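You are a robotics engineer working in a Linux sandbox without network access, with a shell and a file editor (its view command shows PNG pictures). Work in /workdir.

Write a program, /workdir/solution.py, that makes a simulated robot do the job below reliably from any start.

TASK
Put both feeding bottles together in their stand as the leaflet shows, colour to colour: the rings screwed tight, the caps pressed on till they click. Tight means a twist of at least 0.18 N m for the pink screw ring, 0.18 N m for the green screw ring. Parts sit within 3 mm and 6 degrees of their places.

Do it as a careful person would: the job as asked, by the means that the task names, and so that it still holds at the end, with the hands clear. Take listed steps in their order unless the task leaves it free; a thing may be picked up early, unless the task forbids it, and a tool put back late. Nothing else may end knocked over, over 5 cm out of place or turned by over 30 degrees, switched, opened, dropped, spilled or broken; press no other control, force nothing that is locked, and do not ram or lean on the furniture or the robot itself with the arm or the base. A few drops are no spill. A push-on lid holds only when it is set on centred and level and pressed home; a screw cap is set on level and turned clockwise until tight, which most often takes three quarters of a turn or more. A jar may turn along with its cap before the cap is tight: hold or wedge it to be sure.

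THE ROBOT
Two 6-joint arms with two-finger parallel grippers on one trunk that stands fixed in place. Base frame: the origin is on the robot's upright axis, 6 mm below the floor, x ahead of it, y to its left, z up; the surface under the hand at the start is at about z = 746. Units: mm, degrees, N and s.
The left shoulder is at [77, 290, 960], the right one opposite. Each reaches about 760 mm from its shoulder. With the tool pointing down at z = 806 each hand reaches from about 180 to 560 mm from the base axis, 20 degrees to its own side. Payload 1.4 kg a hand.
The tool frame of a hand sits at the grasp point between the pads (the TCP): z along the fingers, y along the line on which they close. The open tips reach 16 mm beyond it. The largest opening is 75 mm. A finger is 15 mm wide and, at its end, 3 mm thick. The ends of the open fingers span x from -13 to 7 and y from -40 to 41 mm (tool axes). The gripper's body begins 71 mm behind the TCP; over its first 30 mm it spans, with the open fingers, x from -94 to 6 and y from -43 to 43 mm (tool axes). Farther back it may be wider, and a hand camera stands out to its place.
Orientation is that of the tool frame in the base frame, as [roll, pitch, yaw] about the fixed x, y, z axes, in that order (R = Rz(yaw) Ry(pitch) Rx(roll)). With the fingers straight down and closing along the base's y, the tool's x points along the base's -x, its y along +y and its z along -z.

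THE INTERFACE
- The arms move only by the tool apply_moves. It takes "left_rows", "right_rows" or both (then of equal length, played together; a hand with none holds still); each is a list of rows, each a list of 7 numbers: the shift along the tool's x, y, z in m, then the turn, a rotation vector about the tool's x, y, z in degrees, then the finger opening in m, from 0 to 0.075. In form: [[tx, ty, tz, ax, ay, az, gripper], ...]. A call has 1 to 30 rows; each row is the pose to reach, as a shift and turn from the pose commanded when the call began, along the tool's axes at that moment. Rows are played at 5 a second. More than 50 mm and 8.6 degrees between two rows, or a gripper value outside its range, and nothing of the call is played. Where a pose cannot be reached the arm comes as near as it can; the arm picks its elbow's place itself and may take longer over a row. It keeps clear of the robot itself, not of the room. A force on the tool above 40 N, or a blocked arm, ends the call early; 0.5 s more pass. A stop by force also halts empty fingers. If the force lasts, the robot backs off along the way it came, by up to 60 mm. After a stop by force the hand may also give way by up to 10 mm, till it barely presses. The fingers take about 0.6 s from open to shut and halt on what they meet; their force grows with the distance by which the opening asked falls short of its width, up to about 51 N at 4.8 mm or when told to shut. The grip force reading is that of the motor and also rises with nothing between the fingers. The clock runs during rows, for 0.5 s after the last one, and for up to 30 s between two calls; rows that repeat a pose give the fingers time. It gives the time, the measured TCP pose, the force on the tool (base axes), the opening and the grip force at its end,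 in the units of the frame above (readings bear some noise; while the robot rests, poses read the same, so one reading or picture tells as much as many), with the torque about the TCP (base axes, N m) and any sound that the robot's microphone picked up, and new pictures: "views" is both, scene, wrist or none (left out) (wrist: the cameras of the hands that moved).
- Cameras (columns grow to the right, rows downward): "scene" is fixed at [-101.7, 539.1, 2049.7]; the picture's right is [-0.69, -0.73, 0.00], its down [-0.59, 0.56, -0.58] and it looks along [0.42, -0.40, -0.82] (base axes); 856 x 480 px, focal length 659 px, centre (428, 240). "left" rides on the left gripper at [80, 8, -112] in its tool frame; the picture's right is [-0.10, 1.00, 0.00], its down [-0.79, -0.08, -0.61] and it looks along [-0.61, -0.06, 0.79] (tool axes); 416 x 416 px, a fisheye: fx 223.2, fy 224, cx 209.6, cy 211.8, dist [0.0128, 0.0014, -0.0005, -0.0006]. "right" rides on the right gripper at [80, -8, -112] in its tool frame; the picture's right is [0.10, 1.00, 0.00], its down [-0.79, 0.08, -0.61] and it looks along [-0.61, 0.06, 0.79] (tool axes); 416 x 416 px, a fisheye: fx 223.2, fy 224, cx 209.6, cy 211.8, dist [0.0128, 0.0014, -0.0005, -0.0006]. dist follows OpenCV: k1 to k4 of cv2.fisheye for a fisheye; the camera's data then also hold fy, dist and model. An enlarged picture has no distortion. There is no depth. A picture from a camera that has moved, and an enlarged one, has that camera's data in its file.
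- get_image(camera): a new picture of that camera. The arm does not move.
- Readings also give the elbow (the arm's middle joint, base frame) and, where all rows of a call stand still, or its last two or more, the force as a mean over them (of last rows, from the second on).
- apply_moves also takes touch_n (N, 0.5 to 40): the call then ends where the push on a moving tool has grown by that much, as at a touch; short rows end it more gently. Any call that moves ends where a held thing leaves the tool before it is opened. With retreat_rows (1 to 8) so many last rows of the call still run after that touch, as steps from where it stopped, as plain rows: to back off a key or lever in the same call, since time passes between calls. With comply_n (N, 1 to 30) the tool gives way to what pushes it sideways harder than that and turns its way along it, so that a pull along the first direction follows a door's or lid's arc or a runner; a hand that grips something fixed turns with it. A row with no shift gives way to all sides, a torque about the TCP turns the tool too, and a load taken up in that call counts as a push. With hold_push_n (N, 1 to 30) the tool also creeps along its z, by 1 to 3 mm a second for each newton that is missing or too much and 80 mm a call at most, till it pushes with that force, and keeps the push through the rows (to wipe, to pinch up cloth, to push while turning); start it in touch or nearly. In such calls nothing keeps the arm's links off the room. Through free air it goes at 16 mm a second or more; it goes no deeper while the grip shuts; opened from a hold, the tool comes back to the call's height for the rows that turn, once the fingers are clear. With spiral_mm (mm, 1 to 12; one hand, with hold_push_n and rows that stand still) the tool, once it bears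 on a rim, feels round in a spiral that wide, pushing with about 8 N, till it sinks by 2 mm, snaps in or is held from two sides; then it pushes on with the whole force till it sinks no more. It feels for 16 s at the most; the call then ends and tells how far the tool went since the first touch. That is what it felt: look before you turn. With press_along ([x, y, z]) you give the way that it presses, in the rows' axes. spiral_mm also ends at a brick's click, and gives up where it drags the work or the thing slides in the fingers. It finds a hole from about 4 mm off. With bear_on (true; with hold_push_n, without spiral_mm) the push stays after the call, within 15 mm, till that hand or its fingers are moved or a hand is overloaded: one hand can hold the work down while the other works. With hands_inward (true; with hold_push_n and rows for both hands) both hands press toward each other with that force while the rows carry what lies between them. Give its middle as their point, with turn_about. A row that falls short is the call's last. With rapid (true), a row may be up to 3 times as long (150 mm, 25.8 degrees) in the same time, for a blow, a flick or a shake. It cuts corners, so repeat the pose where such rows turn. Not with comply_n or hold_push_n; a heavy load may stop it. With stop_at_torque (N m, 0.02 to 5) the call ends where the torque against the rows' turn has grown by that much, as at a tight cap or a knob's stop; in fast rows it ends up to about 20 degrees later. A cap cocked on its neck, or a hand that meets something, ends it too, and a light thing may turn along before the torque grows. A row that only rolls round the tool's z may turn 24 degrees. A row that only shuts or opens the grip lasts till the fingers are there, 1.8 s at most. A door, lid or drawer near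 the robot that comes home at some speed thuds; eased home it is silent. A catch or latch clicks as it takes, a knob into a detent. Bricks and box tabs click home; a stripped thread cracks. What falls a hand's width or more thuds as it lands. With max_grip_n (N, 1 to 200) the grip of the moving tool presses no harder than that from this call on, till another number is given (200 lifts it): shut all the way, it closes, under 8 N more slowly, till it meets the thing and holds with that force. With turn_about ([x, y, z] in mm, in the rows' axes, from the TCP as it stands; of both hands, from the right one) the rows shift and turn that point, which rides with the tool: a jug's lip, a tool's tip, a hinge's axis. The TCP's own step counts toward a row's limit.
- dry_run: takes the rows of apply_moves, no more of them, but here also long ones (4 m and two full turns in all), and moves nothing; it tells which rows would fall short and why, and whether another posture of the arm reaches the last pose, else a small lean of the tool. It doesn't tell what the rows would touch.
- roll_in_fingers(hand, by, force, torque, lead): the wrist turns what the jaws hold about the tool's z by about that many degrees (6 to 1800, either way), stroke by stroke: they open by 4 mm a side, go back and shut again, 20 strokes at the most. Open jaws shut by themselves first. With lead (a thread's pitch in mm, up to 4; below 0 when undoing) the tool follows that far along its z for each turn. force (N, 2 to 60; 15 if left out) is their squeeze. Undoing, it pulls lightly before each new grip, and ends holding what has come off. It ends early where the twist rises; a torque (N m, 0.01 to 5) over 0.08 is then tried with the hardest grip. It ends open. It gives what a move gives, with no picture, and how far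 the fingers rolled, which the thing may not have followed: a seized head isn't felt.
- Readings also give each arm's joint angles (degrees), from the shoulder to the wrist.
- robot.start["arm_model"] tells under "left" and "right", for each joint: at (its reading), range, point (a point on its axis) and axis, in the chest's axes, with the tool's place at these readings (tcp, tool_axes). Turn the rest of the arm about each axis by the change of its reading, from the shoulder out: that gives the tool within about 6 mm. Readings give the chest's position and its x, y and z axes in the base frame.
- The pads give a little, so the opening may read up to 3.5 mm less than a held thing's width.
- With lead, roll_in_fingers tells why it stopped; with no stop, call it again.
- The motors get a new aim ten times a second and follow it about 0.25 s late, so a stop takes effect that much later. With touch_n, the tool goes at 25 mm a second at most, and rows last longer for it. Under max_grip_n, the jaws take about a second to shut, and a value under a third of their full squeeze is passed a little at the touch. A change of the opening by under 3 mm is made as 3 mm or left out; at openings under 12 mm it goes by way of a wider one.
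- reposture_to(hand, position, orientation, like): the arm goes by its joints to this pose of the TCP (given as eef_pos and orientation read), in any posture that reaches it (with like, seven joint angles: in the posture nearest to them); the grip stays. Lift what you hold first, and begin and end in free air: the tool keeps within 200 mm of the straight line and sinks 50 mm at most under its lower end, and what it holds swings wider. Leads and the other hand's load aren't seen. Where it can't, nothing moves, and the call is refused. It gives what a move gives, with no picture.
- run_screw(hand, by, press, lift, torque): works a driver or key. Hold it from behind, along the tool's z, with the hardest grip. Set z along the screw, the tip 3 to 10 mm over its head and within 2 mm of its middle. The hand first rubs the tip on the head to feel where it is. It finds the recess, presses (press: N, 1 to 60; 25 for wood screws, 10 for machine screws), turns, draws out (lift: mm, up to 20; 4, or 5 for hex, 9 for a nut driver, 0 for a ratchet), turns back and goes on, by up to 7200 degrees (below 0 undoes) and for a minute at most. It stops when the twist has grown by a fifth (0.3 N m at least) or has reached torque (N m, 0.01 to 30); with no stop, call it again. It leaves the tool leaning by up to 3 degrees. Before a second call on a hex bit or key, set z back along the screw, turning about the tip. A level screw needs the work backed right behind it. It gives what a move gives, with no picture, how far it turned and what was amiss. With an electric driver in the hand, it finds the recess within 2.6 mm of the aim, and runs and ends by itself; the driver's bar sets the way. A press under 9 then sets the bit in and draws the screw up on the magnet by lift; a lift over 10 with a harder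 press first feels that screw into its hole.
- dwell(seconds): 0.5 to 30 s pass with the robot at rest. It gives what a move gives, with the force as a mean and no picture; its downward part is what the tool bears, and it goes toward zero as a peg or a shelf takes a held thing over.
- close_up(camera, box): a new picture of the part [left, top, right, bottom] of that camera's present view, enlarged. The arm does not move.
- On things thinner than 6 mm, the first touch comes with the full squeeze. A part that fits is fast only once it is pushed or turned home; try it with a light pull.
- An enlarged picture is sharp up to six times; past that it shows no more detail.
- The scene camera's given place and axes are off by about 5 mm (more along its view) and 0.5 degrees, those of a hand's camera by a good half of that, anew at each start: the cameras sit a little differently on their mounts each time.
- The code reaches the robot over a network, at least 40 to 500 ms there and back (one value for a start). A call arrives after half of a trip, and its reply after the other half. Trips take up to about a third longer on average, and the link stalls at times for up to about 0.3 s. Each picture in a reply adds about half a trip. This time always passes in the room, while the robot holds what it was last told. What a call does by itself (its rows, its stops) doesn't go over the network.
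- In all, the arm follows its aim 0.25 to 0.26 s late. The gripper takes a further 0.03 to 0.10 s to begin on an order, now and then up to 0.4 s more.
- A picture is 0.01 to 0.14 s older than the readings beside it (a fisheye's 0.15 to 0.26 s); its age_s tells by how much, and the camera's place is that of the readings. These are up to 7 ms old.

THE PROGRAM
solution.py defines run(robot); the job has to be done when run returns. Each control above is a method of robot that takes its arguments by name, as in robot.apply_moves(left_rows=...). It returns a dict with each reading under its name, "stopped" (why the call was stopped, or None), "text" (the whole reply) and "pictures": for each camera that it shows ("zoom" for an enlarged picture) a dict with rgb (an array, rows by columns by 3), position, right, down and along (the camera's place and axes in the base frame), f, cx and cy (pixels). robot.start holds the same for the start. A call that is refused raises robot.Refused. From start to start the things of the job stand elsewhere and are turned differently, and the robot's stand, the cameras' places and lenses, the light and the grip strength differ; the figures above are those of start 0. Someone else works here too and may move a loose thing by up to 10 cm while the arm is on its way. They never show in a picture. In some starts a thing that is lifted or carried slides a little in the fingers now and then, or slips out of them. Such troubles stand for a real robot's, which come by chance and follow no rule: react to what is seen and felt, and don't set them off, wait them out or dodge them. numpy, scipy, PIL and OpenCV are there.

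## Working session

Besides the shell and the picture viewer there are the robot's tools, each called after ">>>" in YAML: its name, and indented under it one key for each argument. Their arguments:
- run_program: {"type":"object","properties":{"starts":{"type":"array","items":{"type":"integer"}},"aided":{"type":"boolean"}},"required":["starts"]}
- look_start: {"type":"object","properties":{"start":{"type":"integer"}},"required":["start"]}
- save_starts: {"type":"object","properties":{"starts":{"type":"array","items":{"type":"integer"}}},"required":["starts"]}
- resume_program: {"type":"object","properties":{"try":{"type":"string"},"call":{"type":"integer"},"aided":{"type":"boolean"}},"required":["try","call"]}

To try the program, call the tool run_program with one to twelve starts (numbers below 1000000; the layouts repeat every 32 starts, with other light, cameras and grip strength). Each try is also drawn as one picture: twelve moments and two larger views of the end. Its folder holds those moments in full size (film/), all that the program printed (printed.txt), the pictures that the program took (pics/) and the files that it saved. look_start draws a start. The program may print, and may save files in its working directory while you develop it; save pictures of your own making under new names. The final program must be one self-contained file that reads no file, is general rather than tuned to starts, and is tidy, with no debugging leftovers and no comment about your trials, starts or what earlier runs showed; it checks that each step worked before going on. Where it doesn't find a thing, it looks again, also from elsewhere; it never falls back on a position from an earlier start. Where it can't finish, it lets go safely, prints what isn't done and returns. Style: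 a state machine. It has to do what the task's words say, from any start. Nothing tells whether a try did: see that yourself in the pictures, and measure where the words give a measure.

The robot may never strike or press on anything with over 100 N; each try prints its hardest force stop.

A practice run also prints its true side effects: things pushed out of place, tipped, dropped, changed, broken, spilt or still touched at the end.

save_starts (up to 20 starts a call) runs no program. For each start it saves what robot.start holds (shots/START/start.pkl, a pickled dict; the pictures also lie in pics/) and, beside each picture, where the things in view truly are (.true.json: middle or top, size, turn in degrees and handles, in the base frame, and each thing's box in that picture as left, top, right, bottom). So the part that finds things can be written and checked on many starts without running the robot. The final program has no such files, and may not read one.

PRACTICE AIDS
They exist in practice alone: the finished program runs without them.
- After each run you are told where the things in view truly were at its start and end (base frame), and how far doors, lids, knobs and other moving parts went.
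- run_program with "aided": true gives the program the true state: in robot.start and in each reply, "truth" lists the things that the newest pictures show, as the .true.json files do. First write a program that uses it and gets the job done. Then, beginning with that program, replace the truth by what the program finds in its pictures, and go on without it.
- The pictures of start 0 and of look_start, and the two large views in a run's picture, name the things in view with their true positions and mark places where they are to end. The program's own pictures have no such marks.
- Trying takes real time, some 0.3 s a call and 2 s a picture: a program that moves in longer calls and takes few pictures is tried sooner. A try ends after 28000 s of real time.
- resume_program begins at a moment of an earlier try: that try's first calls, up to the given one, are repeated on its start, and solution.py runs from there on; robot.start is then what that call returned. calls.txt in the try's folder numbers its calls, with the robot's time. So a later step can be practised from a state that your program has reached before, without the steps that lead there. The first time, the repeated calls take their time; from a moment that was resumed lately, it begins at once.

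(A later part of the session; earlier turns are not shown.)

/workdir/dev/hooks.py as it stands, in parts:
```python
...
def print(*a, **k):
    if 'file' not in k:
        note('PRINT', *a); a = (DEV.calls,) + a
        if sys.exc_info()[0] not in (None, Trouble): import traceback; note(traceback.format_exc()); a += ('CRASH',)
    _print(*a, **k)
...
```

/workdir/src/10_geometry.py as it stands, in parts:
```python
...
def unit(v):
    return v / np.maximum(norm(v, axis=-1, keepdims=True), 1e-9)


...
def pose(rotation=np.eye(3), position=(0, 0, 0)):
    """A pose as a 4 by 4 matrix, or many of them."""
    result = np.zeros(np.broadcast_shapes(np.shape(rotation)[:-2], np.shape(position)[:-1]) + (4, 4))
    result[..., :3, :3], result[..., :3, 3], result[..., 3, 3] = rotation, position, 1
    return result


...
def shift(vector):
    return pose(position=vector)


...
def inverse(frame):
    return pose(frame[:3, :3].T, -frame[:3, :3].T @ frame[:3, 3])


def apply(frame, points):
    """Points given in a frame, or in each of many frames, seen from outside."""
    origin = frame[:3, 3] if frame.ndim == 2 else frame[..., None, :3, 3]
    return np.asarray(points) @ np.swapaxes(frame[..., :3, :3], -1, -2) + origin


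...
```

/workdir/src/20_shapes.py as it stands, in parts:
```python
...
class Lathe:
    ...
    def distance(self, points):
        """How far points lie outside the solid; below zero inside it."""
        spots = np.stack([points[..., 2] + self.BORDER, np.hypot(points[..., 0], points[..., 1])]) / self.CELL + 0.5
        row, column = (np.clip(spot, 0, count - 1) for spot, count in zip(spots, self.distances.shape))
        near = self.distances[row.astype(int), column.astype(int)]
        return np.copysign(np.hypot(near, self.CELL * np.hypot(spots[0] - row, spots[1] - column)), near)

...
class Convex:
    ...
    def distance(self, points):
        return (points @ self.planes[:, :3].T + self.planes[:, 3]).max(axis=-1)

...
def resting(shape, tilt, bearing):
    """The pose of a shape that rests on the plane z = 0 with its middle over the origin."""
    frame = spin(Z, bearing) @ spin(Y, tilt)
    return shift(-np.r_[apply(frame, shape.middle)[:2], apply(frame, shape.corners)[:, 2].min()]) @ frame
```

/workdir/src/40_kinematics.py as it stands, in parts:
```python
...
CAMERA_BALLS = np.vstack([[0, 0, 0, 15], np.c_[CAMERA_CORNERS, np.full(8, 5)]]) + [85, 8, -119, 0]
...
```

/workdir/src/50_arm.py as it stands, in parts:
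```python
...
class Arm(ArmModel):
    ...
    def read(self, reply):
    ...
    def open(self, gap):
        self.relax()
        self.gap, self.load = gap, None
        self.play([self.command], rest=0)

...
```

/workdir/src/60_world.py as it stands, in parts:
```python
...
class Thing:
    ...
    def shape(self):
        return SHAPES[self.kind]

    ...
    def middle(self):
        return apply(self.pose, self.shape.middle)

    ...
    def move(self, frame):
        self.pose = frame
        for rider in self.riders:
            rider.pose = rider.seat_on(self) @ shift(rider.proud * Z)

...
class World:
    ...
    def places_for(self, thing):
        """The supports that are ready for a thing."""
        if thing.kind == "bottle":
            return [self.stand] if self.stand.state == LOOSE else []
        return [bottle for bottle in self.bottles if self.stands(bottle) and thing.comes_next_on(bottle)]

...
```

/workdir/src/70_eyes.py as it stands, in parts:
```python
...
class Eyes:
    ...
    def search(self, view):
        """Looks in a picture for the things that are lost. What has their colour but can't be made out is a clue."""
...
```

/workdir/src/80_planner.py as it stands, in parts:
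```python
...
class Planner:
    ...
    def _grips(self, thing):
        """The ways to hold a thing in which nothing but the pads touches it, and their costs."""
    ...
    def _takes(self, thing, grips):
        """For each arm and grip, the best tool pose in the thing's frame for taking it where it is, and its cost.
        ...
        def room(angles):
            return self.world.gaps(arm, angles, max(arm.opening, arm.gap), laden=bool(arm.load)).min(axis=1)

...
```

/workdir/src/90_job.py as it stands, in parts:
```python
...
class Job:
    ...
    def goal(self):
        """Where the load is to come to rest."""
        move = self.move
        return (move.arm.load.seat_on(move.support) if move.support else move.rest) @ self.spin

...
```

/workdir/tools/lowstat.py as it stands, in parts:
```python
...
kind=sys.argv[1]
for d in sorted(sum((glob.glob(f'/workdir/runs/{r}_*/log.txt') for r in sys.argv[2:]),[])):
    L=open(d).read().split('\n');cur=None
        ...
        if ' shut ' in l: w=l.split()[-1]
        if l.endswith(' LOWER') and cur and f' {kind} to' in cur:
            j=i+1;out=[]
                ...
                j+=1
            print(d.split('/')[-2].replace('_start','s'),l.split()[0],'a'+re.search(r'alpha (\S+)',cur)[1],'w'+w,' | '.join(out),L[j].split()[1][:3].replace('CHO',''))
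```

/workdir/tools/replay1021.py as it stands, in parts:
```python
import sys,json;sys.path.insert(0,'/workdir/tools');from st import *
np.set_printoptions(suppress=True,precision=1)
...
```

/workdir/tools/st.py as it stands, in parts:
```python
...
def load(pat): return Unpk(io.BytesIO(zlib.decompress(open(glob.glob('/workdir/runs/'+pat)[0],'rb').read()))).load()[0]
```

```bash
cd /workdir && export OMP_NUM_THREADS=1 OPENBLAS_NUM_THREADS=1 && cat > tools/teatstat.py <<'E'
import sys,re,os;sys.path.insert(0,'/workdir/tools');from st import *
kind=sys.argv[1]
num=lambda s:np.array([float(x) for x in re.findall(r'-?\d+\.?\d*',s)])
for d in sorted(sum((glob.glob(f'/workdir/runs/{r}_*/log.txt') for r in sys.argv[2:]),[])):
    L=open(d).read().split('\n');cur=None
    for i,l in enumerate(L):
        if ' PICK ' in l: cur=l
        if ' shut ' in l: w=l.split()[-1]
        if ' in hand ' in l: ih=l
        if ' saw ' in l and 'bottle' in l: sb=l
        if l.endswith(' LOWER') and cur and f' {kind} to' in cur and 'err' in ih:
            try: j=load(d[14:-7]+f'st/{int(l.split()[0]):04d}_LOWER')
            except Exception as e: continue
            arm=j.move.arm; u=unit((apply(arm.tool,CAMERA_BALLS[0,:3])-arm.load.pose[:3,3])*[1,1,0]); B=np.array([u,np.cross(Z,u),Z])
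            e1=num(ih.split('err')[1]);e2=num(sb.split('err')[1])
            k=i+1
            while 'settle' in L[k] or 'line' in L[k]:k+=1
            print(d.split('/')[-2].replace('_start','s'),l.split()[0],'a'+re.search(r'alpha (\S+)',cur)[1],'w'+w,B@(e1[:3]-e2[:3]),e1[3:],e2[3:],'bel',B@(arm.load.pose-j.goal())[:3,3],L[k].split()[1][:3])
E
python3 tools/teatstat.py teat 034 041 044 047 052 055
```

```text
034s20 185 a30 w21.5 [0.4 0.4 0.4] [1. 1.] [0. 0.] bel [-0.1 -0.2 13.2] REL
034s20 205 a30 w22.5 [-0.6  0.   0.9] [0. 1.] [0. 0.] bel [ 0.2  0.1 12.6] REL
034s22 178 a25 w23.7 [-0.1  0.6  0. ] [1. 1.] [0. 0.] bel [-0.7  0.2 12.8] REL
034s22 207 a45 w21.8 [-0.5  0.4 -0.8] [1. 1.] [0. 0.] bel [ 0.5 -0.5 12.7] REL
034s23 160 a20 w20.3 [0.1 0.4 0.3] [0. 1.] [0. 0.] bel [-0.6 -0.7 14. ] REL
034s23 187 a35 w21.8 [-2.7 -0.6 -1.6] [0. 1.] [0. 0.] bel [-0.2  0.2 12.2] REL
034s27 175 a30 w21.7 [-0.3 -0.6 -0.6] [1. 1.] [0. 0.] bel [ 0.1 -0.4 12.4] REL
034s27 199 a25 w21.3 [0.7 0.2 0.5] [1. 2.] [0. 0.] bel [-0.1 -0.  12.7] ALI
034s27 209 a25 w21.3 [0.8 0.8 0.7] [2. 1.] [0. 0.] bel [ 0.9 -0.2 13.2] REL
034s27 237 a15 w21.3 [ 0.6 -0.   0.5] [2. 2.] [0. 0.] bel [ 0.1 -0.  13.3] REL
034s29 150 a20 w21.7 [ 0.  -0.6 -0.4] [1. 1.] [0. 0.] bel [-0.5 -0.2 13.4] REL
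034s29 173 a30 w21.3 [0.9 0.4 0.4] [1. 1.] [0. 0.] bel [ 0.3  0.3 13.6] ALI
034s29 183 a30 w21.3 [ 1.6 -0.8  1.4] [2. 0.] [0. 0.] bel [ 0.9  0.  13.4] REL
034s31 164 a40 w22.0 [ 2.1 -0.   0.8] [2. 1.] [0. 0.] bel [-0.7  0.  13.7] ALI
034s31 173 a40 w22.0 [ 1.7  0.4 -0.3] [1. 1.] [0. 0.] bel [ 0.7  0.1 13.9] ALI
034s31 181 a40 w22.0 [ 1.  -0.9 -0.5] [2. 2.] [0. 0.] bel [-1.3 -0.1 11.9] REL
034s31 235 a35 w25.9 [ 2.8 -1.  -0.2] [5. 2.] [0. 0.] bel [-0.7  0.3 13.7] REL
034s31 257 a35 w21.7 [ 2.3  0.6 -0.4] [1. 3.] [0. 0.] bel [-0.2 -0.2 13.2] REL
034s31 287 a50 w21.0 [ 1.4 -0.5  0. ] [1. 1.] [0. 0.] bel [-0.  -0.5 13.4] ALI
034s31 297 a50 w21.0 [ 0.8 -0.1 -1.4] [1. 1.] [0. 0.] bel [ 1.4 -0.3 13. ] ALI
034s31 306 a50 w21.0 [ 0.6 -0.2 -1.2] [1. 1.] [0. 0.] bel [-0.9 -0.4 12.8] REL
034s32 244 a25 w21.8 [0.2 0.1 0.5] [0. 1.] [0. 0.] bel [-0.2  0.2 13.1] REL
034s32 267 a35 w22.0 [ 0.2  0.1 -0.5] [1. 1.] [0. 0.] bel [ 0.8 -0.  11.8] REL
034s34 168 a20 w20.6 [ 0.6 -0.2 -0.4] [1. 2.] [0. 0.] bel [-1. -0. 13.] REL
034s34 187 a25 w20.4 [ 0.5  0.3 -0.2] [1. 2.] [0. 0.] bel [-0.4  0.3 13. ] REL
034s35 207 a35 w20.9 [1.2 0.2 1.1] [2. 1.] [0. 0.] bel [-0.5 -0.  11.7] ALI
034s35 220 a35 w20.9 [1.2 0.5 0.4] [1. 1.] [0. 0.] bel [ 2.   0.  12.4] REL
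034s35 243 a45 w20.9 [-1.   0.1 -0.8] [2. 1.] [0. 0.] bel [-0.3 -0.  13. ] REL
034s58 162 a25 w21.4 [0.8 0.  0.6] [2. 2.] [0. 0.] bel [-1.2 -0.5 13.6] REL
034s58 215 a20 w21.4 [-0.2 -0.1  0.5] [3. 1.] [0. 0.] bel [-0.2  0.2 13.1] REL
034s62 130 a20 w20.9 [ 0.5  0.1 -0.6] [2. 1.] [0. 0.] bel [-0.5  0.1 13.6] REL
034s62 159 a30 w22.5 [1.  0.4 1.1] [0. 0.] [0. 0.] bel [-0.2 -0.3 13.6] REL
041s143 157 a40 w21.6 [ 1.3 -0.4 -0.5] [0. 2.] [0. 0.] bel [ 1.5  0.  11.9] REL
041s143 185 a40 w19.7 [ 1.4 -0.4  0.2] [0. 1.] [0. 0.] bel [ 0.5  0.2 11.8] REL
041s36 164 a25 w21.7 [-0.2 -0.  -0.4] [2. 0.] [0. 0.] bel [ 0.5  0.3 12.6] REL
041s36 189 a45 w20.3 [ 1.3 -0.2 -0.6] [1. 1.] [0. 0.] bel [-0.3 -0.3 14.4] REL
041s48 148 a25 w22.1 [0.5 0.2 0.6] [1. 1.] [0. 0.] bel [ 0.5 -0.1 13.6] REL
041s48 172 a30 w22.0 [0.3 0.1 1.3] [0. 1.] [0. 0.] bel [ 0.5  0.2 13.1] REL
041s49 162 a30 w20.7 [ 1.2  0.7 -0.7] [1. 3.] [0. 0.] bel [ 0.9 -0.7 12. ] ALI
041s49 173 a30 w20.7 [ 0.5  0.5 -0.6] [4. 2.] [0. 0.] bel [ 2.2 -0.2 12.5] REL
041s49 195 a-10 w21.3 [-0.6  0.1 -1.1] [0. 1.] [0. 0.] bel [ 0.9  0.1 14.4] REL
041s50 162 a30 w20.3 [2.3 0.2 0.4] [1. 1.] [0. 0.] bel [ 1.4  0.2 12.3] ALI
041s50 173 a30 w20.3 [1.6 1.  0.4] [1. 2.] [0. 0.] bel [ 1.2 -0.  13.1] REL
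041s50 202 a30 w22.6 [ 0.6  0.3 -0.4] [0. 0.] [0. 0.] bel [ 0.2 -0.4 13.1] REL
041s54 176 a25 w22.3 [-0.4 -0.6 -0.3] [0. 0.] [0. 0.] bel [ 0.6  0.5 13.1] REL
041s54 203 a50 w17.1 [ 1.1 -0.   0.3] [1. 1.] [0. 0.] bel [ 1.3 -0.1 12.6] REL
041s55 185 a25 w21.7 [ 0.5 -0.1  1.3] [2. 2.] [0. 0.] bel [-0.1 -0.2 14. ] ALI
041s55 201 a25 w21.7 [ 1.9 -0.1  0.6] [3. 2.] [0. 0.] bel [ 2.   0.3 12.5] REL
041s55 231 a45 w21.7 [ 1.3 -0.8  0.3] [1. 2.] [0. 0.] bel [ 0.3  0.2 11.9] REL
041s55 266 a50 w24.5 [ 1.8  0.7 -0.2] [0. 2.] [0. 0.] bel [ 0.6  0.4 13.4] REL
041s60 201 a20 w20.9 [0.6 0.  0.2] [1. 1.] [0. 0.] bel [ 1.  -0.1 12.5] REL
041s60 227 a30 w21.2 [-0.1 -0.5  0. ] [1. 3.] [0. 0.] bel [ 0.2  0.6 13.5] REL
041s66 188 a25 w21.8 [ 0.  -0.3  0.1] [1. 2.] [0. 0.] bel [ 0.4 -0.5 13.3] REL
041s66 211 a50 w21.8 [ 1.1 -0.2 -0.6] [0. 1.] [0. 0.] bel [-0.  -0.  13.5] REL
041s74 168 a25 w19.8 [ 0.9 -0.5 -0.5] [1. 1.] [0. 0.] bel [ 0.4 -0.1 12.9] ALI
041s74 184 a25 w19.8 [ 0.5 -0.2 -0.3] [1. 1.] [0. 0.] bel [ 2.7 -0.  12.8] REL
041s74 211 a45 w20.7 [-0.1  0.2 -0.9] [2. 2.] [0. 0.] bel [ 0.6 -0.6 13.7] REL
041s83 158 a30 w21.2 [ 1.1  0.2 -0.3] [0. 2.] [0. 0.] bel [-0.1 -0.2 13.1] REL
041s83 184 a30 w23.2 [1.5 0.4 0. ] [1. 2.] [0. 0.] bel [ 0.5  0.4 13.1] REL
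044s11 162 a35 w21.4 [ 0.3 -0.3 -0.2] [3. 2.] [0. 0.] bel [ 0.2 -0.3 13.1] REL
044s11 182 a15 w21.8 [-0.2 -1.1 -0.4] [0. 1.] [0. 0.] bel [ 0.5  0.1 12. ] REL
044s122 225 a20 w21.1 [-0.3 -0.5 -0.9] [2. 3.] [0. 0.] bel [ 0.4  0.3 12.9] REL
044s122 250 a25 w21.8 [-0.9  0.1 -1. ] [1. 0.] [0. 0.] bel [ 0.6 -0.5 14.1] REL
044s13 154 a20 w21.1 [-0.3  0.2 -0.3] [1. 2.] [0. 0.] bel [ 0.5 -0.  12.8] ALI
044s13 164 a20 w21.1 [-0.2 -0.1 -0.4] [1. 2.] [0. 0.] bel [ 1.5  0.1 12.8] ALI
044s13 175 a20 w21.1 [-1.2 -0.5 -1.2] [3. 3.] [0. 0.] bel [-0.4  0.2 12.1] REL
044s13 200 a20 w21.8 [ 0.2 -0.3  0.1] [2. 1.] [0. 0.] bel [ 0.5 -0.  11.6] REL
044s15 153 a25 w21.1 [ 0.4  0.4 -0.3] [1. 2.] [0. 0.] bel [ 0.7  0.3 13.1] REL
044s15 173 a35 w20.0 [1.1 0.2 0.2] [0. 0.] [0. 0.] bel [ 1.  -0.4 13.9] REL
044s16 144 a20 w22.7 [ 0.3 -0.2  0. ] [1. 1.] [0. 0.] bel [ 0.3 -0.  13.3] REL
044s16 168 a20 w21.4 [-0.4  0.5  0. ] [2. 1.] [0. 0.] bel [ 0.6  0.4 12.5] ALI
044s16 183 a20 w21.4 [-0.3  0.8  0.6] [4. 2.] [0. 0.] bel [ 1.7 -0.7 13.1] REL
044s18 197 a20 w19.8 [ 1.   0.2 -0.4] [0. 1.] [0. 0.] bel [-0.  -0.3 13.1] REL
044s18 220 a25 w20.5 [ 0.  -0.5  0.6] [1. 0.] [0. 0.] bel [ 0.4 -0.4 12.8] ALI
044s18 228 a25 w20.5 [0.2 0.3 0.3] [1. 1.] [0. 0.] bel [ 2.   0.  13.6] REL
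044s24 157 a20 w21.8 [ 0.   0.1 -0.6] [1. 0.] [0. 0.] bel [ 0.8  0.1 12.8] REL
044s24 201 a25 w21.6 [ 1.1 -0.1  1.4] [1. 2.] [0. 0.] bel [ 1.1 -0.  13.6] REL
044s4 178 a30 w22.3 [1.2 0.1 1.3] [1. 0.] [0. 0.] bel [ 1.4 -0.1 13.1] REL
044s4 206 a40 w20.4 [-0.4 -0.2 -0.2] [3. 1.] [0. 0.] bel [-0.7 -0.1 13.8] REL
044s4 237 a50 w23.2 [ 1.2 -0.6 -0.6] [0. 1.] [0. 0.] bel [ 0.7 -0.1 13.7] REL
044s64 227 a25 w21.6 [-0.2  0.6  1.4] [2. 2.] [0. 0.] bel [ 0.3 -0.2 13.3] REL
044s64 249 a35 w20.3 [1.5 0.3 1.1] [0. 0.] [0. 0.] bel [ 0.  -0.2 14. ] REL
044s7 206 a25 w22.1 [0.5 0.2 0.7] [0. 0.] [0. 0.] bel [ 0.6 -0.4 11.9] REL
044s7 234 a25 w21.6 [ 2.1 -0.3  0.4] [0. 1.] [0. 0.] bel [ 0.7  0.2 13.6] ALI
044s7 241 a25 w21.6 [ 0.9 -0.4  1.1] [1. 1.] [0. 0.] bel [ 2.1 -0.2 13.5] REL
044s98 182 a25 w21.8 [ 1.2 -0.4 -0.1] [1. 1.] [0. 0.] bel [ 0.4  0.2 13.5] REL
044s98 209 a50 w21.8 [ 0.6 -0.4 -0.2] [1. 2.] [0. 0.] bel [ 0.4 -0.1 13.3] REL
047s1 203 a25 w20.5 [0.5 0.9 0.3] [1. 3.] [0. 0.] bel [ 0.3  0.1 12.9] ALI
047s1 212 a25 w20.5 [ 0.3 -0.2 -0.3] [1. 3.] [0. 0.] bel [ 2.2 -0.2 12.5] REL
047s1 278 a-65 w21.1 [-0.3  0.4  1. ] [0. 1.] [0. 0.] bel [ 0.5 -0.6 13.1] ALI
047s1 285 a-65 w21.1 [0.8 0.8 1.9] [1. 1.] [0. 0.] bel [ 2.1  0.2 12.6] ALI
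047s1 293 a-65 w21.1 [ 0.3 -0.4  2.3] [2. 2.] [0. 0.] bel [-0.8  0.2 11.5] REL
047s111 189 a20 w21.8 [-0.  -1.  -0.8] [0. 1.] [0. 0.] bel [ 0.2 -0.  14.5] REL
047s111 269 a85 w21.8 [ 0.8 -0.3  0. ] [0. 1.] [0. 0.] bel [ 1.  -0.3 11.3] REL
047s21 357 a20 w21.8 [ 0.6 -0.3  0.2] [1. 0.] [0. 0.] bel [ 0.5  0.7 13.7] REL
047s21 385 a20 w22.4 [ 0.3 -0.1  0.2] [0. 0.] [0. 0.] bel [ 1.  -0.3 12.8] REL
047s33 182 a20 w21.8 [ 1.9 -0.6  1.4] [3. 5.] [0. 0.] bel [ 0.5  0.1 12.7] REL
047s33 205 a30 w20.2 [0.9 0.1 0.7] [0. 2.] [0. 0.] bel [ 0.6  0.3 12.7] REL
047s40 163 a20 w21.8 [ 1.1 -0.  -0.2] [1. 1.] [0. 0.] bel [ 0.6  0.2 13.2] REL
047s40 190 a20 w22.0 [1.1 0.3 0.9] [0. 0.] [0. 0.] bel [ 0.2 -0.6 13.2] REL
047s5 159 a20 w21.4 [ 0.6 -0.1  1.6] [0. 1.] [0. 0.] bel [ 0.2 -0.5 13.3] REL
047s5 201 a30 w20.5 [2.3 0.  0.3] [1. 1.] [0. 0.] bel [ 0.2 -0.2 14. ] ALI
047s5 208 a30 w20.5 [ 1.2 -0.4  0. ] [0. 2.] [0. 0.] bel [ 2.2 -0.  13.4] REL
047s6 149 a25 w20.7 [ 0.1 -0.8 -0.9] [0. 2.] [0. 0.] bel [ 0.2 -0.  13.7] REL
047s6 172 a35 w20.6 [ 0.2 -0.8 -0.4] [1. 1.] [0. 0.] bel [ 0.9  0.4 13.5] ALI
047s6 180 a35 w20.6 [ 0.5 -1.1 -0.1] [0. 1.] [0. 0.] bel [ 2.3 -0.  13.8] ALI
047s6 188 a35 w20.6 [ 0.5 -1.5  0.2] [1. 0.] [0. 0.] bel [-0.5  0.1 13.5] ALI
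047s6 199 a35 w20.6 [ 1.   0.1 -0.6] [2. 1.] [0. 0.] bel [ 3.7  0.1 12.8] ALI
047s6 207 a35 w20.6 [ 0.8 -0.3 -0.1] [0. 2.] [0. 0.] bel [-1.2  0.4 12.3] REL
047s8 166 a25 w20.2 [ 1.8 -0.2  1.2] [2. 2.] [0. 0.] bel [ 0.6 -0.  13.2] REL
047s8 198 a40 w22.1 [0.2 0.1 0.9] [0. 0.] [0. 0.] bel [ 0.4 -0.5 13.7] REL
047s89 171 a20 w22.0 [ 0.6 -0.2  0.1] [0. 0.] [0. 0.] bel [ 0.   0.1 13.9] REL
047s89 194 a35 w21.6 [0.8 0.4 0.1] [1. 1.] [0. 0.] bel [ 1.1  0.2 12.7] REL
047s92 268 a20 w21.6 [0.1 0.1 0.2] [1. 1.] [0. 0.] bel [ 1.  -0.1 12.3] REL
047s92 291 a30 w21.9 [-0.1 -0.3 -0.6] [1. 1.] [0. 0.] bel [ 0.6  0.1 13.8] REL
052s300 189 a30 w20.5 [-0.9  0.4 -1.2] [1. 2.] [0. 0.] bel [ 0.5  0.4 12.1] REL
052s300 219 a35 w21.2 [-0.4  0.3 -0.2] [1. 2.] [0. 0.] bel [ 0.1  0.2 13.7] ALI
052s300 228 a35 w21.2 [-1.4 -0.5 -0.2] [1. 2.] [0. 0.] bel [ 1.6  0.2 14.6] REL
052s301 156 a20 w19.9 [ 0.4 -0.8  0.2] [1. 2.] [0. 0.] bel [ 0.2 -0.1 13.7] REL
052s301 189 a25 w22.5 [ 0.6 -0.3 -0.1] [4. 3.] [0. 0.] bel [ 0.6 -0.1 13.1] REL
052s302 194 a30 w21.2 [1.5 1.  1.4] [0. 3.] [0. 0.] bel [ 0.3 -0.4 14.4] REL
052s302 256 a85 w22.8 [ 0.3 -0.1 -0.2] [0. 1.] [0. 0.] bel [ 0.6  0.2 12.5] REL
052s303 154 a20 w21.1 [0.8 0.4 1.1] [2. 2.] [0. 0.] bel [ 0.5 -0.2 14.3] ALI
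052s303 165 a20 w21.1 [0.9 0.1 0.4] [2. 2.] [0. 0.] bel [ 1.6 -0.2 13.6] REL
052s303 192 a35 w21.6 [ 1.  -0.8 -0.4] [0. 1.] [0. 0.] bel [ 1.3 -0.2 12.6] REL
052s304 164 a20 w21.8 [ 1.   0.4 -0.9] [0. 1.] [0. 0.] bel [ 0.2  0.5 14. ] REL
052s304 196 a20 w21.3 [ 0.7  0.5 -0.3] [1. 1.] [0. 0.] bel [ 0.6  0.2 13.3] REL
052s305 146 a30 w23.7 [-0.1 -0.3 -2. ] [0. 4.] [0. 0.] bel [ 1.1 -0.1 13.1] REL
052s305 168 a-10 w21.1 [ 0.9  0.1 -0.5] [0. 0.] [0. 0.] bel [ 0.8 -0.2 13.5] REL
052s306 176 a20 w20.1 [ 0.1  0.8 -1.3] [0. 1.] [0. 0.] bel [-0.1  0.1 13.9] ALI
052s306 183 a20 w20.1 [-0.3 -0.7 -0.1] [0. 2.] [0. 0.] bel [ 1.9  0.1 13.8] REL
052s306 206 a25 w20.5 [ 1.7 -0.2  0. ] [1. 0.] [0. 0.] bel [ 0.6 -0.3 12.8] REL
052s307 139 a30 w21.6 [ 0.  -0.2 -0.3] [1. 2.] [0. 0.] bel [ 0.8  0.4 14.5] REL
052s307 167 a35 w21.4 [-1.5  0.1 -1.4] [1. 1.] [0. 0.] bel [-0.2 -0.1 14.4] REL
052s308 194 a30 w21.4 [ 0.5  0.1 -0.9] [1. 0.] [0. 0.] bel [ 0.5  0.2 12.5] REL
052s308 213 a30 w21.8 [ 0.4 -0.4 -0.9] [1. 1.] [0. 0.] bel [ 0.9 -0.7 13.1] REL
052s309 210 a20 w22.7 [ 0.7 -0.2  0. ] [0. 1.] [0. 0.] bel [ 0.5  0.5 12.6] ALI
052s309 217 a20 w22.7 [-0.2 -0.6 -1.3] [1. 1.] [0. 0.] bel [ 2.3 -0.2 13.2] REL
052s309 243 a25 w22.0 [-0.1 -0.2 -0.8] [2. 2.] [0. 0.] bel [ 0.1  0.4 13. ] REL
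052s310 185 a25 w23.3 [-0.3  0.1  0.8] [0. 0.] [0. 0.] bel [-0.3  0.  14.1] ALI
052s310 192 a25 w23.3 [-0.5  0.1 -0.2] [1. 1.] [0. 0.] bel [ 2.1 -0.3 11.9] REL
052s310 227 a50 w18.1 [ 1.4  0.4 -0.1] [0. 1.] [0. 0.] bel [ 0.6  0.2 13.4] ALI
052s310 234 a50 w18.1 [ 1.2 -0.6  0.2] [1. 1.] [0. 0.] bel [ 1.9 -0.  13.2] REL
052s311 164 a25 w21.2 [1.6 0.2 0. ] [2. 1.] [0. 0.] bel [ 0.2 -0.3 13.5] REL
052s311 194 a45 w22.4 [ 0.4 -0.2 -0.4] [2. 3.] [0. 0.] bel [ 0.5  0.2 12.6] ALI
052s311 206 a45 w22.4 [ 0.4 -0.2 -0.7] [1. 1.] [0. 0.] bel [ 1.7 -0.4 12.9] REL
055s1021 180 a25 w21.6 [ 0.6 -0.2  0.5] [1. 1.] [0. 0.] bel [ 0.1 -0.2 14. ] REL
055s1021 206 a25 w21.2 [ 1.6 -0.   0. ] [1. 2.] [0. 0.] bel [ 0.2  0.  13. ] ALI
055s1021 224 a25 w21.2 [ 0.9 -0.3  1.6] [5. 5.] [0. 0.] bel [ 0.1 -0.3 14.2] REL
055s1034 187 a25 w21.3 [0.8 0.3 0.8] [0. 2.] [0. 0.] bel [ 0.5  0.1 13.6] REL
055s1034 215 a35 w21.3 [-1.3 -0.4 -0.8] [1. 2.] [0. 0.] bel [ 0.4 -0.  13.3] REL
```

```bash
cd /workdir && cat > tools/teatstat2.py <<'E'
import sys,re,glob,numpy as np
num=lambda s:[float(x) for x in re.findall(r'-?\d+\.?\d*',s)]
R={'ok':[],'bad':[],'again':[]}
for d in sorted(sum((glob.glob(f'/workdir/runs/{r}_*/log.txt') for r in sys.argv[1:]),[])):
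    L=open(d).read().split('\n');cur=None
    for i,l in enumerate(L):
        if ' PICK ' in l: cur=l
        if l.endswith(' LOWER') and cur and ' teat to' in cur:
            k=i+1
            while 'settle' in L[k]:k+=1
            e=num(L[k-1].split('->')[1]) if k>i+1 else None
            if e is None: continue
            if 'RELEASE' in L[k]:
                while 'CHOOSE' not in L[k] and 'RECOVER' not in L[k]:k+=1
                o='ok' if 'CHOOSE' in L[k] else 'bad'
                if o=='bad': print(d.split('/')[-2],l.split()[0],e[:3],[x[:110] for x in L[i:k] if 'find_at' in x])
            else:o='again'
            R[o].append(e[2]+4)
for k,v in R.items(): print(k,len(v),np.histogram(v,np.arange(1,11.1,.5))[0])
print(np.arange(1,11.1,.5))
E
python3 tools/teatstat2.py 034 041 044 047 052 055
```

```text
034_start27 209 [0.5, 1.0, 3.1] ["218    find_at True amber teat ['0.16 1.00', '1.00 1.00'] [  0.4  10.5   4.7 -22.9   2.8   1.7]"]
034_start31 181 [3.2, 3.5, 3.4] ["191    find_at True amber teat ['0.98 1.00', '0.97 1.00'] [ 3.7  0.9  2.5 -1.7 10.5 -0.1]"]
034_start31 257 [3.8, -0.1, 3.0] ["267    find_at True amber teat ['0.16 1.00', '0.99 1.00'] [11.8 -2.6  4.1  5.9 23.6  5.4]"]
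041_start55 231 [2.3, -1.3, -0.6] ["241    find_at True amber teat ['0.41 1.00', '0.93 1.00'] [ 7.4 -2.9  3.5  8.5 17.5  1. ]"]
044_start4 206 [3.6, -2.0, 2.4] ["216    find_at True amber teat ['0.32 1.00', '0.95 1.00'] [ 4.8 -4.6  4.5 12.4 13.9  0.8]"]
052_start302 194 [1.1, -0.9, 0.6] ["200    find_at True amber teat ['0.90 1.00', '0.90 1.00'] [-1.9  2.1  3.6 -0.3 -0.7 -0. ]"]
055_start1021 224 [-1.2, -0.6, -1.9] ["233    find_at True amber teat ['0.95 1.00', '0.95 1.00'] [-3.  -1.9  1.8  0.3 -0.6  0.1]"]
ok 112 [ 0  0  3  3 11 13 15 23 22  8 10  3  1  0  0  0  0  0  0  0]
bad 7 [0 0 1 0 1 0 0 1 0 0 1 0 3 0 0 0 0 0 0 0]
again 32 [ 0  0  0  0  0  0  0  0  0  0  0  0  5  6 12  7  2  0  0  0]
[ 1.   1.5  2.   2.5  3.   3.5  4.   4.5  5.   5.5  6.   6.5  7.   7.5
  8.   8.5  9.   9.5 10.  10.5 11. ]
```

```bash
cd /workdir && cat src/60_world.py && grep -n -B2 -A32 "^def hand_balls" src/40_kinematics.py && grep -n "^PAD\|^FINGERTIP\|^ON_FINGERS\|^CAMERA_BALLS\|^WIDE_OPEN" -A3 src/40_kinematics.py | head -50
```

```text
# ---------------------------------------------------------------- what is known of the table

LOST, LOOSE, HELD, SEATED = "lost", "loose", "held", "seated"


@dataclass(eq=False)
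class Thing:
    """Something on the table. A part that is seated on a bottle is a rider, and the bottle is its carrier."""
    kind: str
    colour: str
    pose: np.ndarray = None
    state: str = LOST
    carrier: "Thing" = None
    riders: list = field(default_factory=list)
    proud: float = 0.0    # how far it stands over its seat
    turned: float = 0.0   # how far it has been screwed
    fast: bool = False    # screwed tight or clicked on

    def __str__(self):
        return f"{self.colour} {self.kind}"

    @property
    def shape(self):
        return SHAPES[self.kind]

    @property
    def part(self):
        return PARTS[self.kind]

    @property
    def middle(self):
        return apply(self.pose, self.shape.middle)

    @property
    def family(self):
        return [self, *self.riders]

    @property
    def slopes(self):
        """How it moves with the errors that the belief keeps."""
        owner = self.carrier or self
        return {owner: lever(self.pose[:3, 3] - owner.pose[:3, 3])}

    def comes_next_on(self, bottle):
        return list(PARTS)[len(bottle.family):][:1] == [self.kind] and self.colour in (bottle.colour, self.part.colour)

    def seat_on(self, support):
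        hole = StandShape.HOLES[self.colour] if support.kind == "stand" else 0
        return support.pose @ shift(hole + self.part.seat * Z)

    def sits_on(self, support):
        off = inverse(self.seat_on(support)) @ self.pose
        aside, above, tilt = self.part.leeway
        return (norm(apply(off, self.part.holds[0] * Z)[:2]) < aside and -5 < off[2, 3] < above
                and angle_between(off[:3, 2], Z) < tilt)

    def move(self, frame):
        self.pose = frame
        for rider in self.riders:
            rider.pose = rider.seat_on(self) @ shift(rider.proud * Z)

    def nudge(self, step):
        if self.state == LOOSE:
            self.move(nudged(self.pose, step))

    def mount(self, bottle):
        self.proud = (inverse(self.seat_on(bottle)) @ self.pose)[2, 3]
        self.state, self.carrier = SEATED, bottle
        bottle.riders.append(self)
        bottle.move(bottle.pose)

    def become(self, state):
        if self.carrier:
            self.carrier.riders.remove(self)
        self.state, self.carrier = state, None


@dataclass(eq=False)
class Table:
    height: float = 742.0

    def nudge(self, step):
        self.height += step[0]


class Belief:
    """A Kalman filter over the errors of members that can be nudged: arms, table and things."""

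    def __init__(self, doubts):
        ends = np.cumsum([len(doubt) for doubt in doubts.values()])
        self.slots = {member: slice(end - len(doubt), end) for (member, doubt), end in zip(doubts.items(), ends)}
        self.doubt = np.zeros((ends[-1], ends[-1]))
        for member, doubt in doubts.items():
            self.loosen(member, doubt)

    def _spread_out(self, slopes):
        matrix = np.zeros((6, len(self.doubt)))
        for member, part in slopes.items():
            matrix[:, self.slots[member]] = part
        return matrix

    def doubt_about(self, slopes):
        """The covariance of a step that depends on the members' errors with these slopes."""
        matrix = self._spread_out(slopes)
        return matrix @ self.doubt @ matrix.T

    def loosen(self, member, doubt, kept=1.0):
        """Keeps that share of a member's errors and adds new ones."""
        slot, kept = self.slots[member], np.broadcast_to(kept, len(doubt))
        self.doubt[slot] *= kept[:, None]
        self.doubt[:, slot] *= kept
        self.doubt[slot, slot] += doubt

    def restart(self, thing, slopes, doubt):
        """From now on a thing's error is that of other members, with some of its own."""
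        change = np.eye(len(self.doubt))
        change[self.slots[thing]] = self._spread_out(slopes)
        self.doubt = change @ self.doubt @ change.T
        self.loosen(thing, doubt)

    def correct(self, slopes, miss, weight):
        """Takes in a measured step; one that surprises counts for less."""
        matrix, expected = self._spread_out(slopes), self.doubt_about(slopes)
        weight = weight / max(1, surprise_of(miss, weight, expected) / 10) ** 2
        gain = self.doubt @ matrix.T @ np.linalg.solve(np.eye(6) + weight @ expected, weight)
        self.doubt -= gain @ matrix @ self.doubt
        self.doubt = (self.doubt + self.doubt.T) / 2
        for member, slot in self.slots.items():
            member.nudge(gain[slot] @ miss)


class World:
    """The arms, the table and the things on it."""
    RISE = np.eye(6)[:, 2:3]
    AMPLE = 45.0
    # Fingertips have to go near the table, so their room over it counts so many times.
    FINGERTIP_LICENCE = 5

    def __init__(self, arms):
        self.arms, self.table = arms, Table()
        self.leaflet, self.stand, self.block = Thing("leaflet", "grey"), Thing("stand", "wood"), Thing("block", "grey")
        self.parts = [Thing(kind, part.colour or colour) for kind, part in PARTS.items() for colour in StandShape.HOLES]
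        self.things = [self.leaflet, self.stand, self.block, *self.parts]
        self.bottles, self.foreseen = self.parts[:2], []
        self.belief = Belief({**{arm: arm.first_doubt() for arm in arms}, self.table: doubt_of(9),
                              **{thing: np.eye(6) for thing in self.things}})

    def other(self, arm):
        return next(other for other in self.arms if other is not arm)

    def lost(self):
        """The things of the job whose place is not known."""
        return [thing for thing in [self.stand, *self.parts] if thing.state == LOST]

    def places_for(self, thing):
        """The supports that are ready for a thing."""
        if thing.kind == "bottle":
            return [self.stand] if self.stand.state == LOOSE else []
        return [bottle for bottle in self.bottles if self.stands(bottle) and thing.comes_next_on(bottle)]

    def stands(self, bottle):
        """Whether a bottle is in its hole."""
        return bottle.state == self.stand.state == LOOSE and bottle.sits_on(self.stand)

    def in_a_bottle(self, point):
        return any(bottle.state != LOST and bottle.shape.distance(apply(inverse(bottle.pose), point)) < 0
                   for bottle in self.bottles)

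    def note_seated(self):
        for thing, bottle in itertools.product(self.parts, self.bottles):
            if thing.state == bottle.state == LOOSE and thing.comes_next_on(bottle) and thing.sits_on(bottle):
                thing.mount(bottle)

    def open_steps(self):
        """The kinds of part, with their bottles, that are not done yet, in the order of the leaflet."""
        def done(kind, bottle):
            if kind == "bottle":
                return self.stands(bottle)
            return any(rider.kind == kind and (rider.fast or kind not in ("ring", "cap")) for rider in bottle.riders)

        return [(kind, bottle) for kind in PARTS for bottle in self.bottles if not done(kind, bottle)]

    def floor(self, thing, frame):
        """The height of what a thing at a pose can rest on: the table, or for a bottle the bottom of a hole."""
        in_stand = (thing.kind == "bottle" and self.stand.pose is not None
                    and self.stand.shape.distance(apply(inverse(self.stand.pose), frame[:3, 3] + 10 * Z)) < 0)
        return self.table.height + in_stand * PARTS["bottle"].seat

    def lay(self, thing, frame, tilt):
        """Notes that a thing rests on its floor at that tilt, about at a pose."""
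        spot = np.r_[apply(frame, thing.shape.middle)[:2], self.floor(thing, frame)]
        thing.become(LOOSE)
        thing.move(shift(spot) @ resting(thing.shape, tilt, bearing_of(frame, tilt)))
        thing.turned, thing.fast = 0.0, False
        slack = 0.6 if tilt % 180 or thing is self.leaflet else 0.1
        turning = 20 if tilt % 180 or thing not in self.parts else 0.1
        self.belief.restart(thing, {self.table: self.RISE}, doubt_of(60, 60, 0.2 + slack, slack, slack, turning))

    def put(self, thing, frame):
        """Notes that a thing is about at a pose, whether it rests on its floor or is propped up there."""
        if apply(frame, thing.shape.corners)[:, 2].min() < self.floor(thing, frame) + 5:
            for tilt in thing.shape.rests:
                if abs(angle_between(frame[:3, 2], Z) - tilt) < 4:
                    return self.lay(thing, frame, tilt)
        thing.become(LOOSE)
        thing.move(frame)
        self.belief.restart(thing, {self.table: self.RISE}, doubt_of(8, 8, 8, 0.5, 0.5, 0.1))

    def stir(self, thing):
        """Notes that a thing may have slid or rolled a little."""
        upright = thing in self.parts and thing.pose[2, 2] > 0.9
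        self.belief.loosen(thing, doubt_of(2.5, 2.5, 0, 0, 0, 0 if upright else 2))

    def solids(self, ignored=()):
        """Shapes and poses of all that is in the way; a lost thing counts where it was last seen."""
        return [(SHELF, np.eye(4))] + [(t.shape, t.pose) for t in self.things + self.foreseen
                                       if t.pose is not None and t not in ignored]

    def room(self, points, ignored=()):
        """How far each point is from the nearest solid."""
        return np.min([shape.distance(apply(inverse(frame), points)) for shape, frame in self.solids(ignored)], axis=0)

    def gaps(self, arm, angles, opening, ignored=(), laden=False):
        """The room between an arm and each obstacle (columns), for many sets of joint angles (rows)."""
        centres, radii = arm.balls(angles, opening)
        heights = (centres[..., 2] - radii - self.table.height) * np.where(radii < 4, self.FINGERTIP_LICENCE, 1)
        gaps = [heights.min(axis=1), arm.own_gap(centres, radii)]
        if laden:
            skin = np.vstack([apply(inverse(arm.tool) @ thing.pose, thing.shape.skin) for thing in arm.load.family])
            skin, ignored = apply(arm.base @ tool_frame(angles), skin), [*ignored, *arm.load.family]
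            centres, radii = np.concatenate([centres, skin], axis=1), np.r_[radii, np.ones(skin.shape[1])]
            gaps.append(skin[..., 2].min(axis=1) - self.table.height)

        def gap_to(corners, distance):
            reach = radii[:, None] + self.AMPLE
            rows, columns = np.nonzero(((centres + reach > corners.min(axis=0))
                                        & (centres - reach < corners.max(axis=0))).all(axis=2))
            gap = np.full(len(centres), self.AMPLE)
            if len(rows):
                np.minimum.at(gap, rows, distance(centres[rows, columns]) - radii[columns])
            return gap

        for shape, frame in self.solids(ignored):
            gaps.append(gap_to(apply(frame, shape.corners),
                               lambda points: shape.distance(apply(inverse(frame), points))))
        other = self.other(arm)
        if other not in ignored:
            others, sizes = other.balls(other.angles, other.opening)
            gaps.append(gap_to(np.vstack([others - 60, others + 60]),
                               lambda points: (cdist(points, others) - sizes).min(axis=1) - 5))
        return np.stack(gaps, axis=1)

    def hidden(self, eye, points, ignored=()):
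        """Which points the arms or other things hide from the point eye."""
        ways, lengths = unit(eye - points), norm(eye - points, axis=1)
        hidden = np.zeros(len(points), bool)
        for arm in self.arms:
            centres, radii = arm.balls(arm.angles, arm.opening)
            along = ways @ centres.T - (ways * points).sum(axis=1)[:, None]
            passed = cdist(points, centres, "sqeuclidean") - along ** 2 < (radii + 2) ** 2
            hidden |= (passed & (along > -2) & (along < lengths[:, None] - 25)).any(axis=1)
        steps = np.r_[1.5:40:1.5, 40:700:8]
        for shape, frame in self.solids([*ignored, *(thing for thing in self.things if thing.state == LOST)]):
            near = norm(np.cross(apply(frame, shape.middle) - points, ways), axis=1) < shape.size + 3
            gone = np.minimum(steps, lengths[near, None])
            gaps = shape.distance(apply(inverse(frame), points[near, None] + gone[..., None] * ways[near, None]))
            hidden[near] |= (gaps < np.minimum(0.12 * gone, 3)).any(axis=1)
        return hidden


81-
82-
83:def hand_balls(side, opening):
84-    finger = FINGER_BALLS + [0, opening / 2, 0, 0]
85-    return np.vstack([finger, finger * [1, -1, 1, 1], HAND_BALLS * [1, side, 1, 1]])
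86-
87-
88-class ArmModel:
89-    """Where an arm and its camera truly are. Its errors are learnt from the pictures."""
90-    OFFSETS, SAG, PLAY, MOUNT, BASE = (slice(6 * i, 6 * i + 6) for i in range(5))
91-    BACKLASH = np.array([0.15, 0.08, 0.01, 0.05, 0.11, 0.08])
92-    PLAY_SIZE = np.array([0.06, 0.07, 0.07, 0.14, 0.14, 0.12])
93-    # In this posture the readings give the tool's true position, whatever the joints' errors are.
94-    ZEROED = np.array([-3.3, 29.5, -22.1, -7.4, 0, -1.7])
95-
96-    def __init__(self, name):
97-        self.name, self.side = name, SIDES[name]
98-        self.shoulder = shift((60, 300 * self.side, 960))
99-        self.zeroed = self.ZEROED * [self.side, 1, 1, 1, 1, self.side]
100-        self.zeroed_torques = weight_torques(self.zeroed)
101-        self.errors = np.r_[0, 0, -0.6, 1.5, 0, 0, 0, 0.05, 0.12, 0.55, 1.0, 0, np.zeros(12),
102-                            -0.6, 0.5 * self.side, 0.2, 0.2 * self.side, 0.15 * self.side - 0.65, 0]
103-        self.readings, self.torques, self.ways = self.zeroed, self.zeroed_torques, np.zeros(6)
104-        self.opening = WIDE_OPEN
105-        self.load, self.hold = None, np.eye(4)
106-        self.nudge(0)
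107-
108-    def first_doubt(self):
109-        doubt = doubt_of((0.5, 0.6, 0.8, 3.5, 1.8, 2.5), (0, 0.03, 0.1, 0.25, 0.45, 0), self.PLAY_SIZE,
110-                         (2.2, 2.2, 2.2, 0.25, 0.25, 0.25), (0.8, 0.8, 1.0, 0.15, 0.15, 0))
111-        view = np.array([-0.61, 0, 0.79, 0, 0, 0])
112-        doubt[self.MOUNT, self.MOUNT] += 25 * np.outer(view, view)
113-        return doubt
114-
115-    def _true(self, errors):
12:WIDE_OPEN, FINGERTIP = 75.0, 16
13:PAD = np.array([-1.0, 0, 7])
14-SHELF = box((-90, 170), (-440, 440), (790, 858))
15-
16-# Balls (x, y, z, radius) that fill a finger from its inner face, the rest of the hand, and links of the arm.
--
22:ON_FINGERS = 2 * len(FINGER_BALLS)  # so many of the balls of a hand, which come first, are those of its fingers
23-CAMERA_CORNERS = apply(spin(Y, -37.6), box(*[(-11, 11)] * 3).corners)
24:CAMERA_BALLS = np.vstack([[0, 0, 0, 15], np.c_[CAMERA_CORNERS, np.full(8, 5)]]) + [85, 8, -119, 0]
25-HAND_BALLS = np.vstack([
26-    [(x, y, -81, 24) for x in (-12, -44, -76) for y in (-26, 0, 26)],
27-    [(x, y, z, 11) for x in (1, -86) for y in (-39, 39) for z in (-68, -93)],
```

```bash
cd /workdir && export OMP_NUM_THREADS=1 OPENBLAS_NUM_THREADS=1 && cat tools/lib.py | head -20 && cat > tools/near.py <<'E'
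import sys,re,os,time;sys.path.insert(0,'/workdir/tools');from st import *
def cases(kind,gap,n=4,runs='052'):
    rng=np.random.default_rng(1)
    for d in sorted(glob.glob(f'/workdir/runs/{runs}_*/log.txt')):
        ls=[l for l in open(d) if ' PICK ' in l and f' {kind} to' in l and 'turned' not in l]
        j=load(d[14:-7]+f'st/{int(ls[-1].split()[0]):04d}_PICK'); w=j.world; t=j.move.thing
        if not w.places_for(t): continue
        for i in range(n):
            for _ in range(20000):
                tilt=rng.choice([x for x in t.shape.rests if x%180])
                f=shift(np.r_[w.stand.middle[:2]+rng.uniform(-190,190,2),w.table.height])@resting(t.shape,tilt,rng.uniform(0,360))
                p=apply(f,t.shape.corners)
                if abs(w.stand.shape.distance(apply(inverse(w.stand.pose),p)).min()-gap-1)<1 and w.room(p,[t]).min()>0: break
            t.move(f); yield j,t
if __name__=='__main__':
  for kind in sys.argv[1].split(','):
    for gap in (0,15,30):
        out=[]
        for j,t in cases(kind,gap,3):
            g,_=j.planner._grips(t); out.append(j.planner._takes(t,g)[1].min())
        out=np.array(out); print(kind,gap,'none',np.isinf(out).sum(),'hard',((out>12)&np.isfinite(out)).sum(),'of',len(out),flush=True)
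E
(timeout 550 python3 tools/near.py teat,tube > /tmp/a.txt 2>&1 &  timeout 550 python3 tools/near.py ring,cap > /tmp/b.txt 2>&1; wait; cat /tmp/a.txt /tmp/b.txt)
```

```text
import glob,os
_here=os.path.dirname(os.path.abspath(__file__))
def load(upto='99'):
    import types,sys
    m=types.ModuleType('sol');sys.modules['sol']=m
    for f in sorted(glob.glob(_here+'/../src/[0-9]*.py')):
        if os.path.basename(f)[:2]<=upto: exec(compile(open(f).read(),f,'exec'),m.__dict__)
    return m
teat 0 none 28 hard 3 of 36
teat 15 none 19 hard 8 of 36
teat 30 none 8 hard 3 of 36
tube 0 none 15 hard 5 of 36
tube 15 none 5 hard 6 of 36
tube 30 none 4 hard 0 of 36
ring 0 none 28 hard 2 of 36
ring 15 none 10 hard 10 of 36
ring 30 none 1 hard 1 of 36
cap 0 none 16 hard 6 of 36
cap 15 none 10 hard 8 of 36
cap 30 none 2 hard 2 of 36
```

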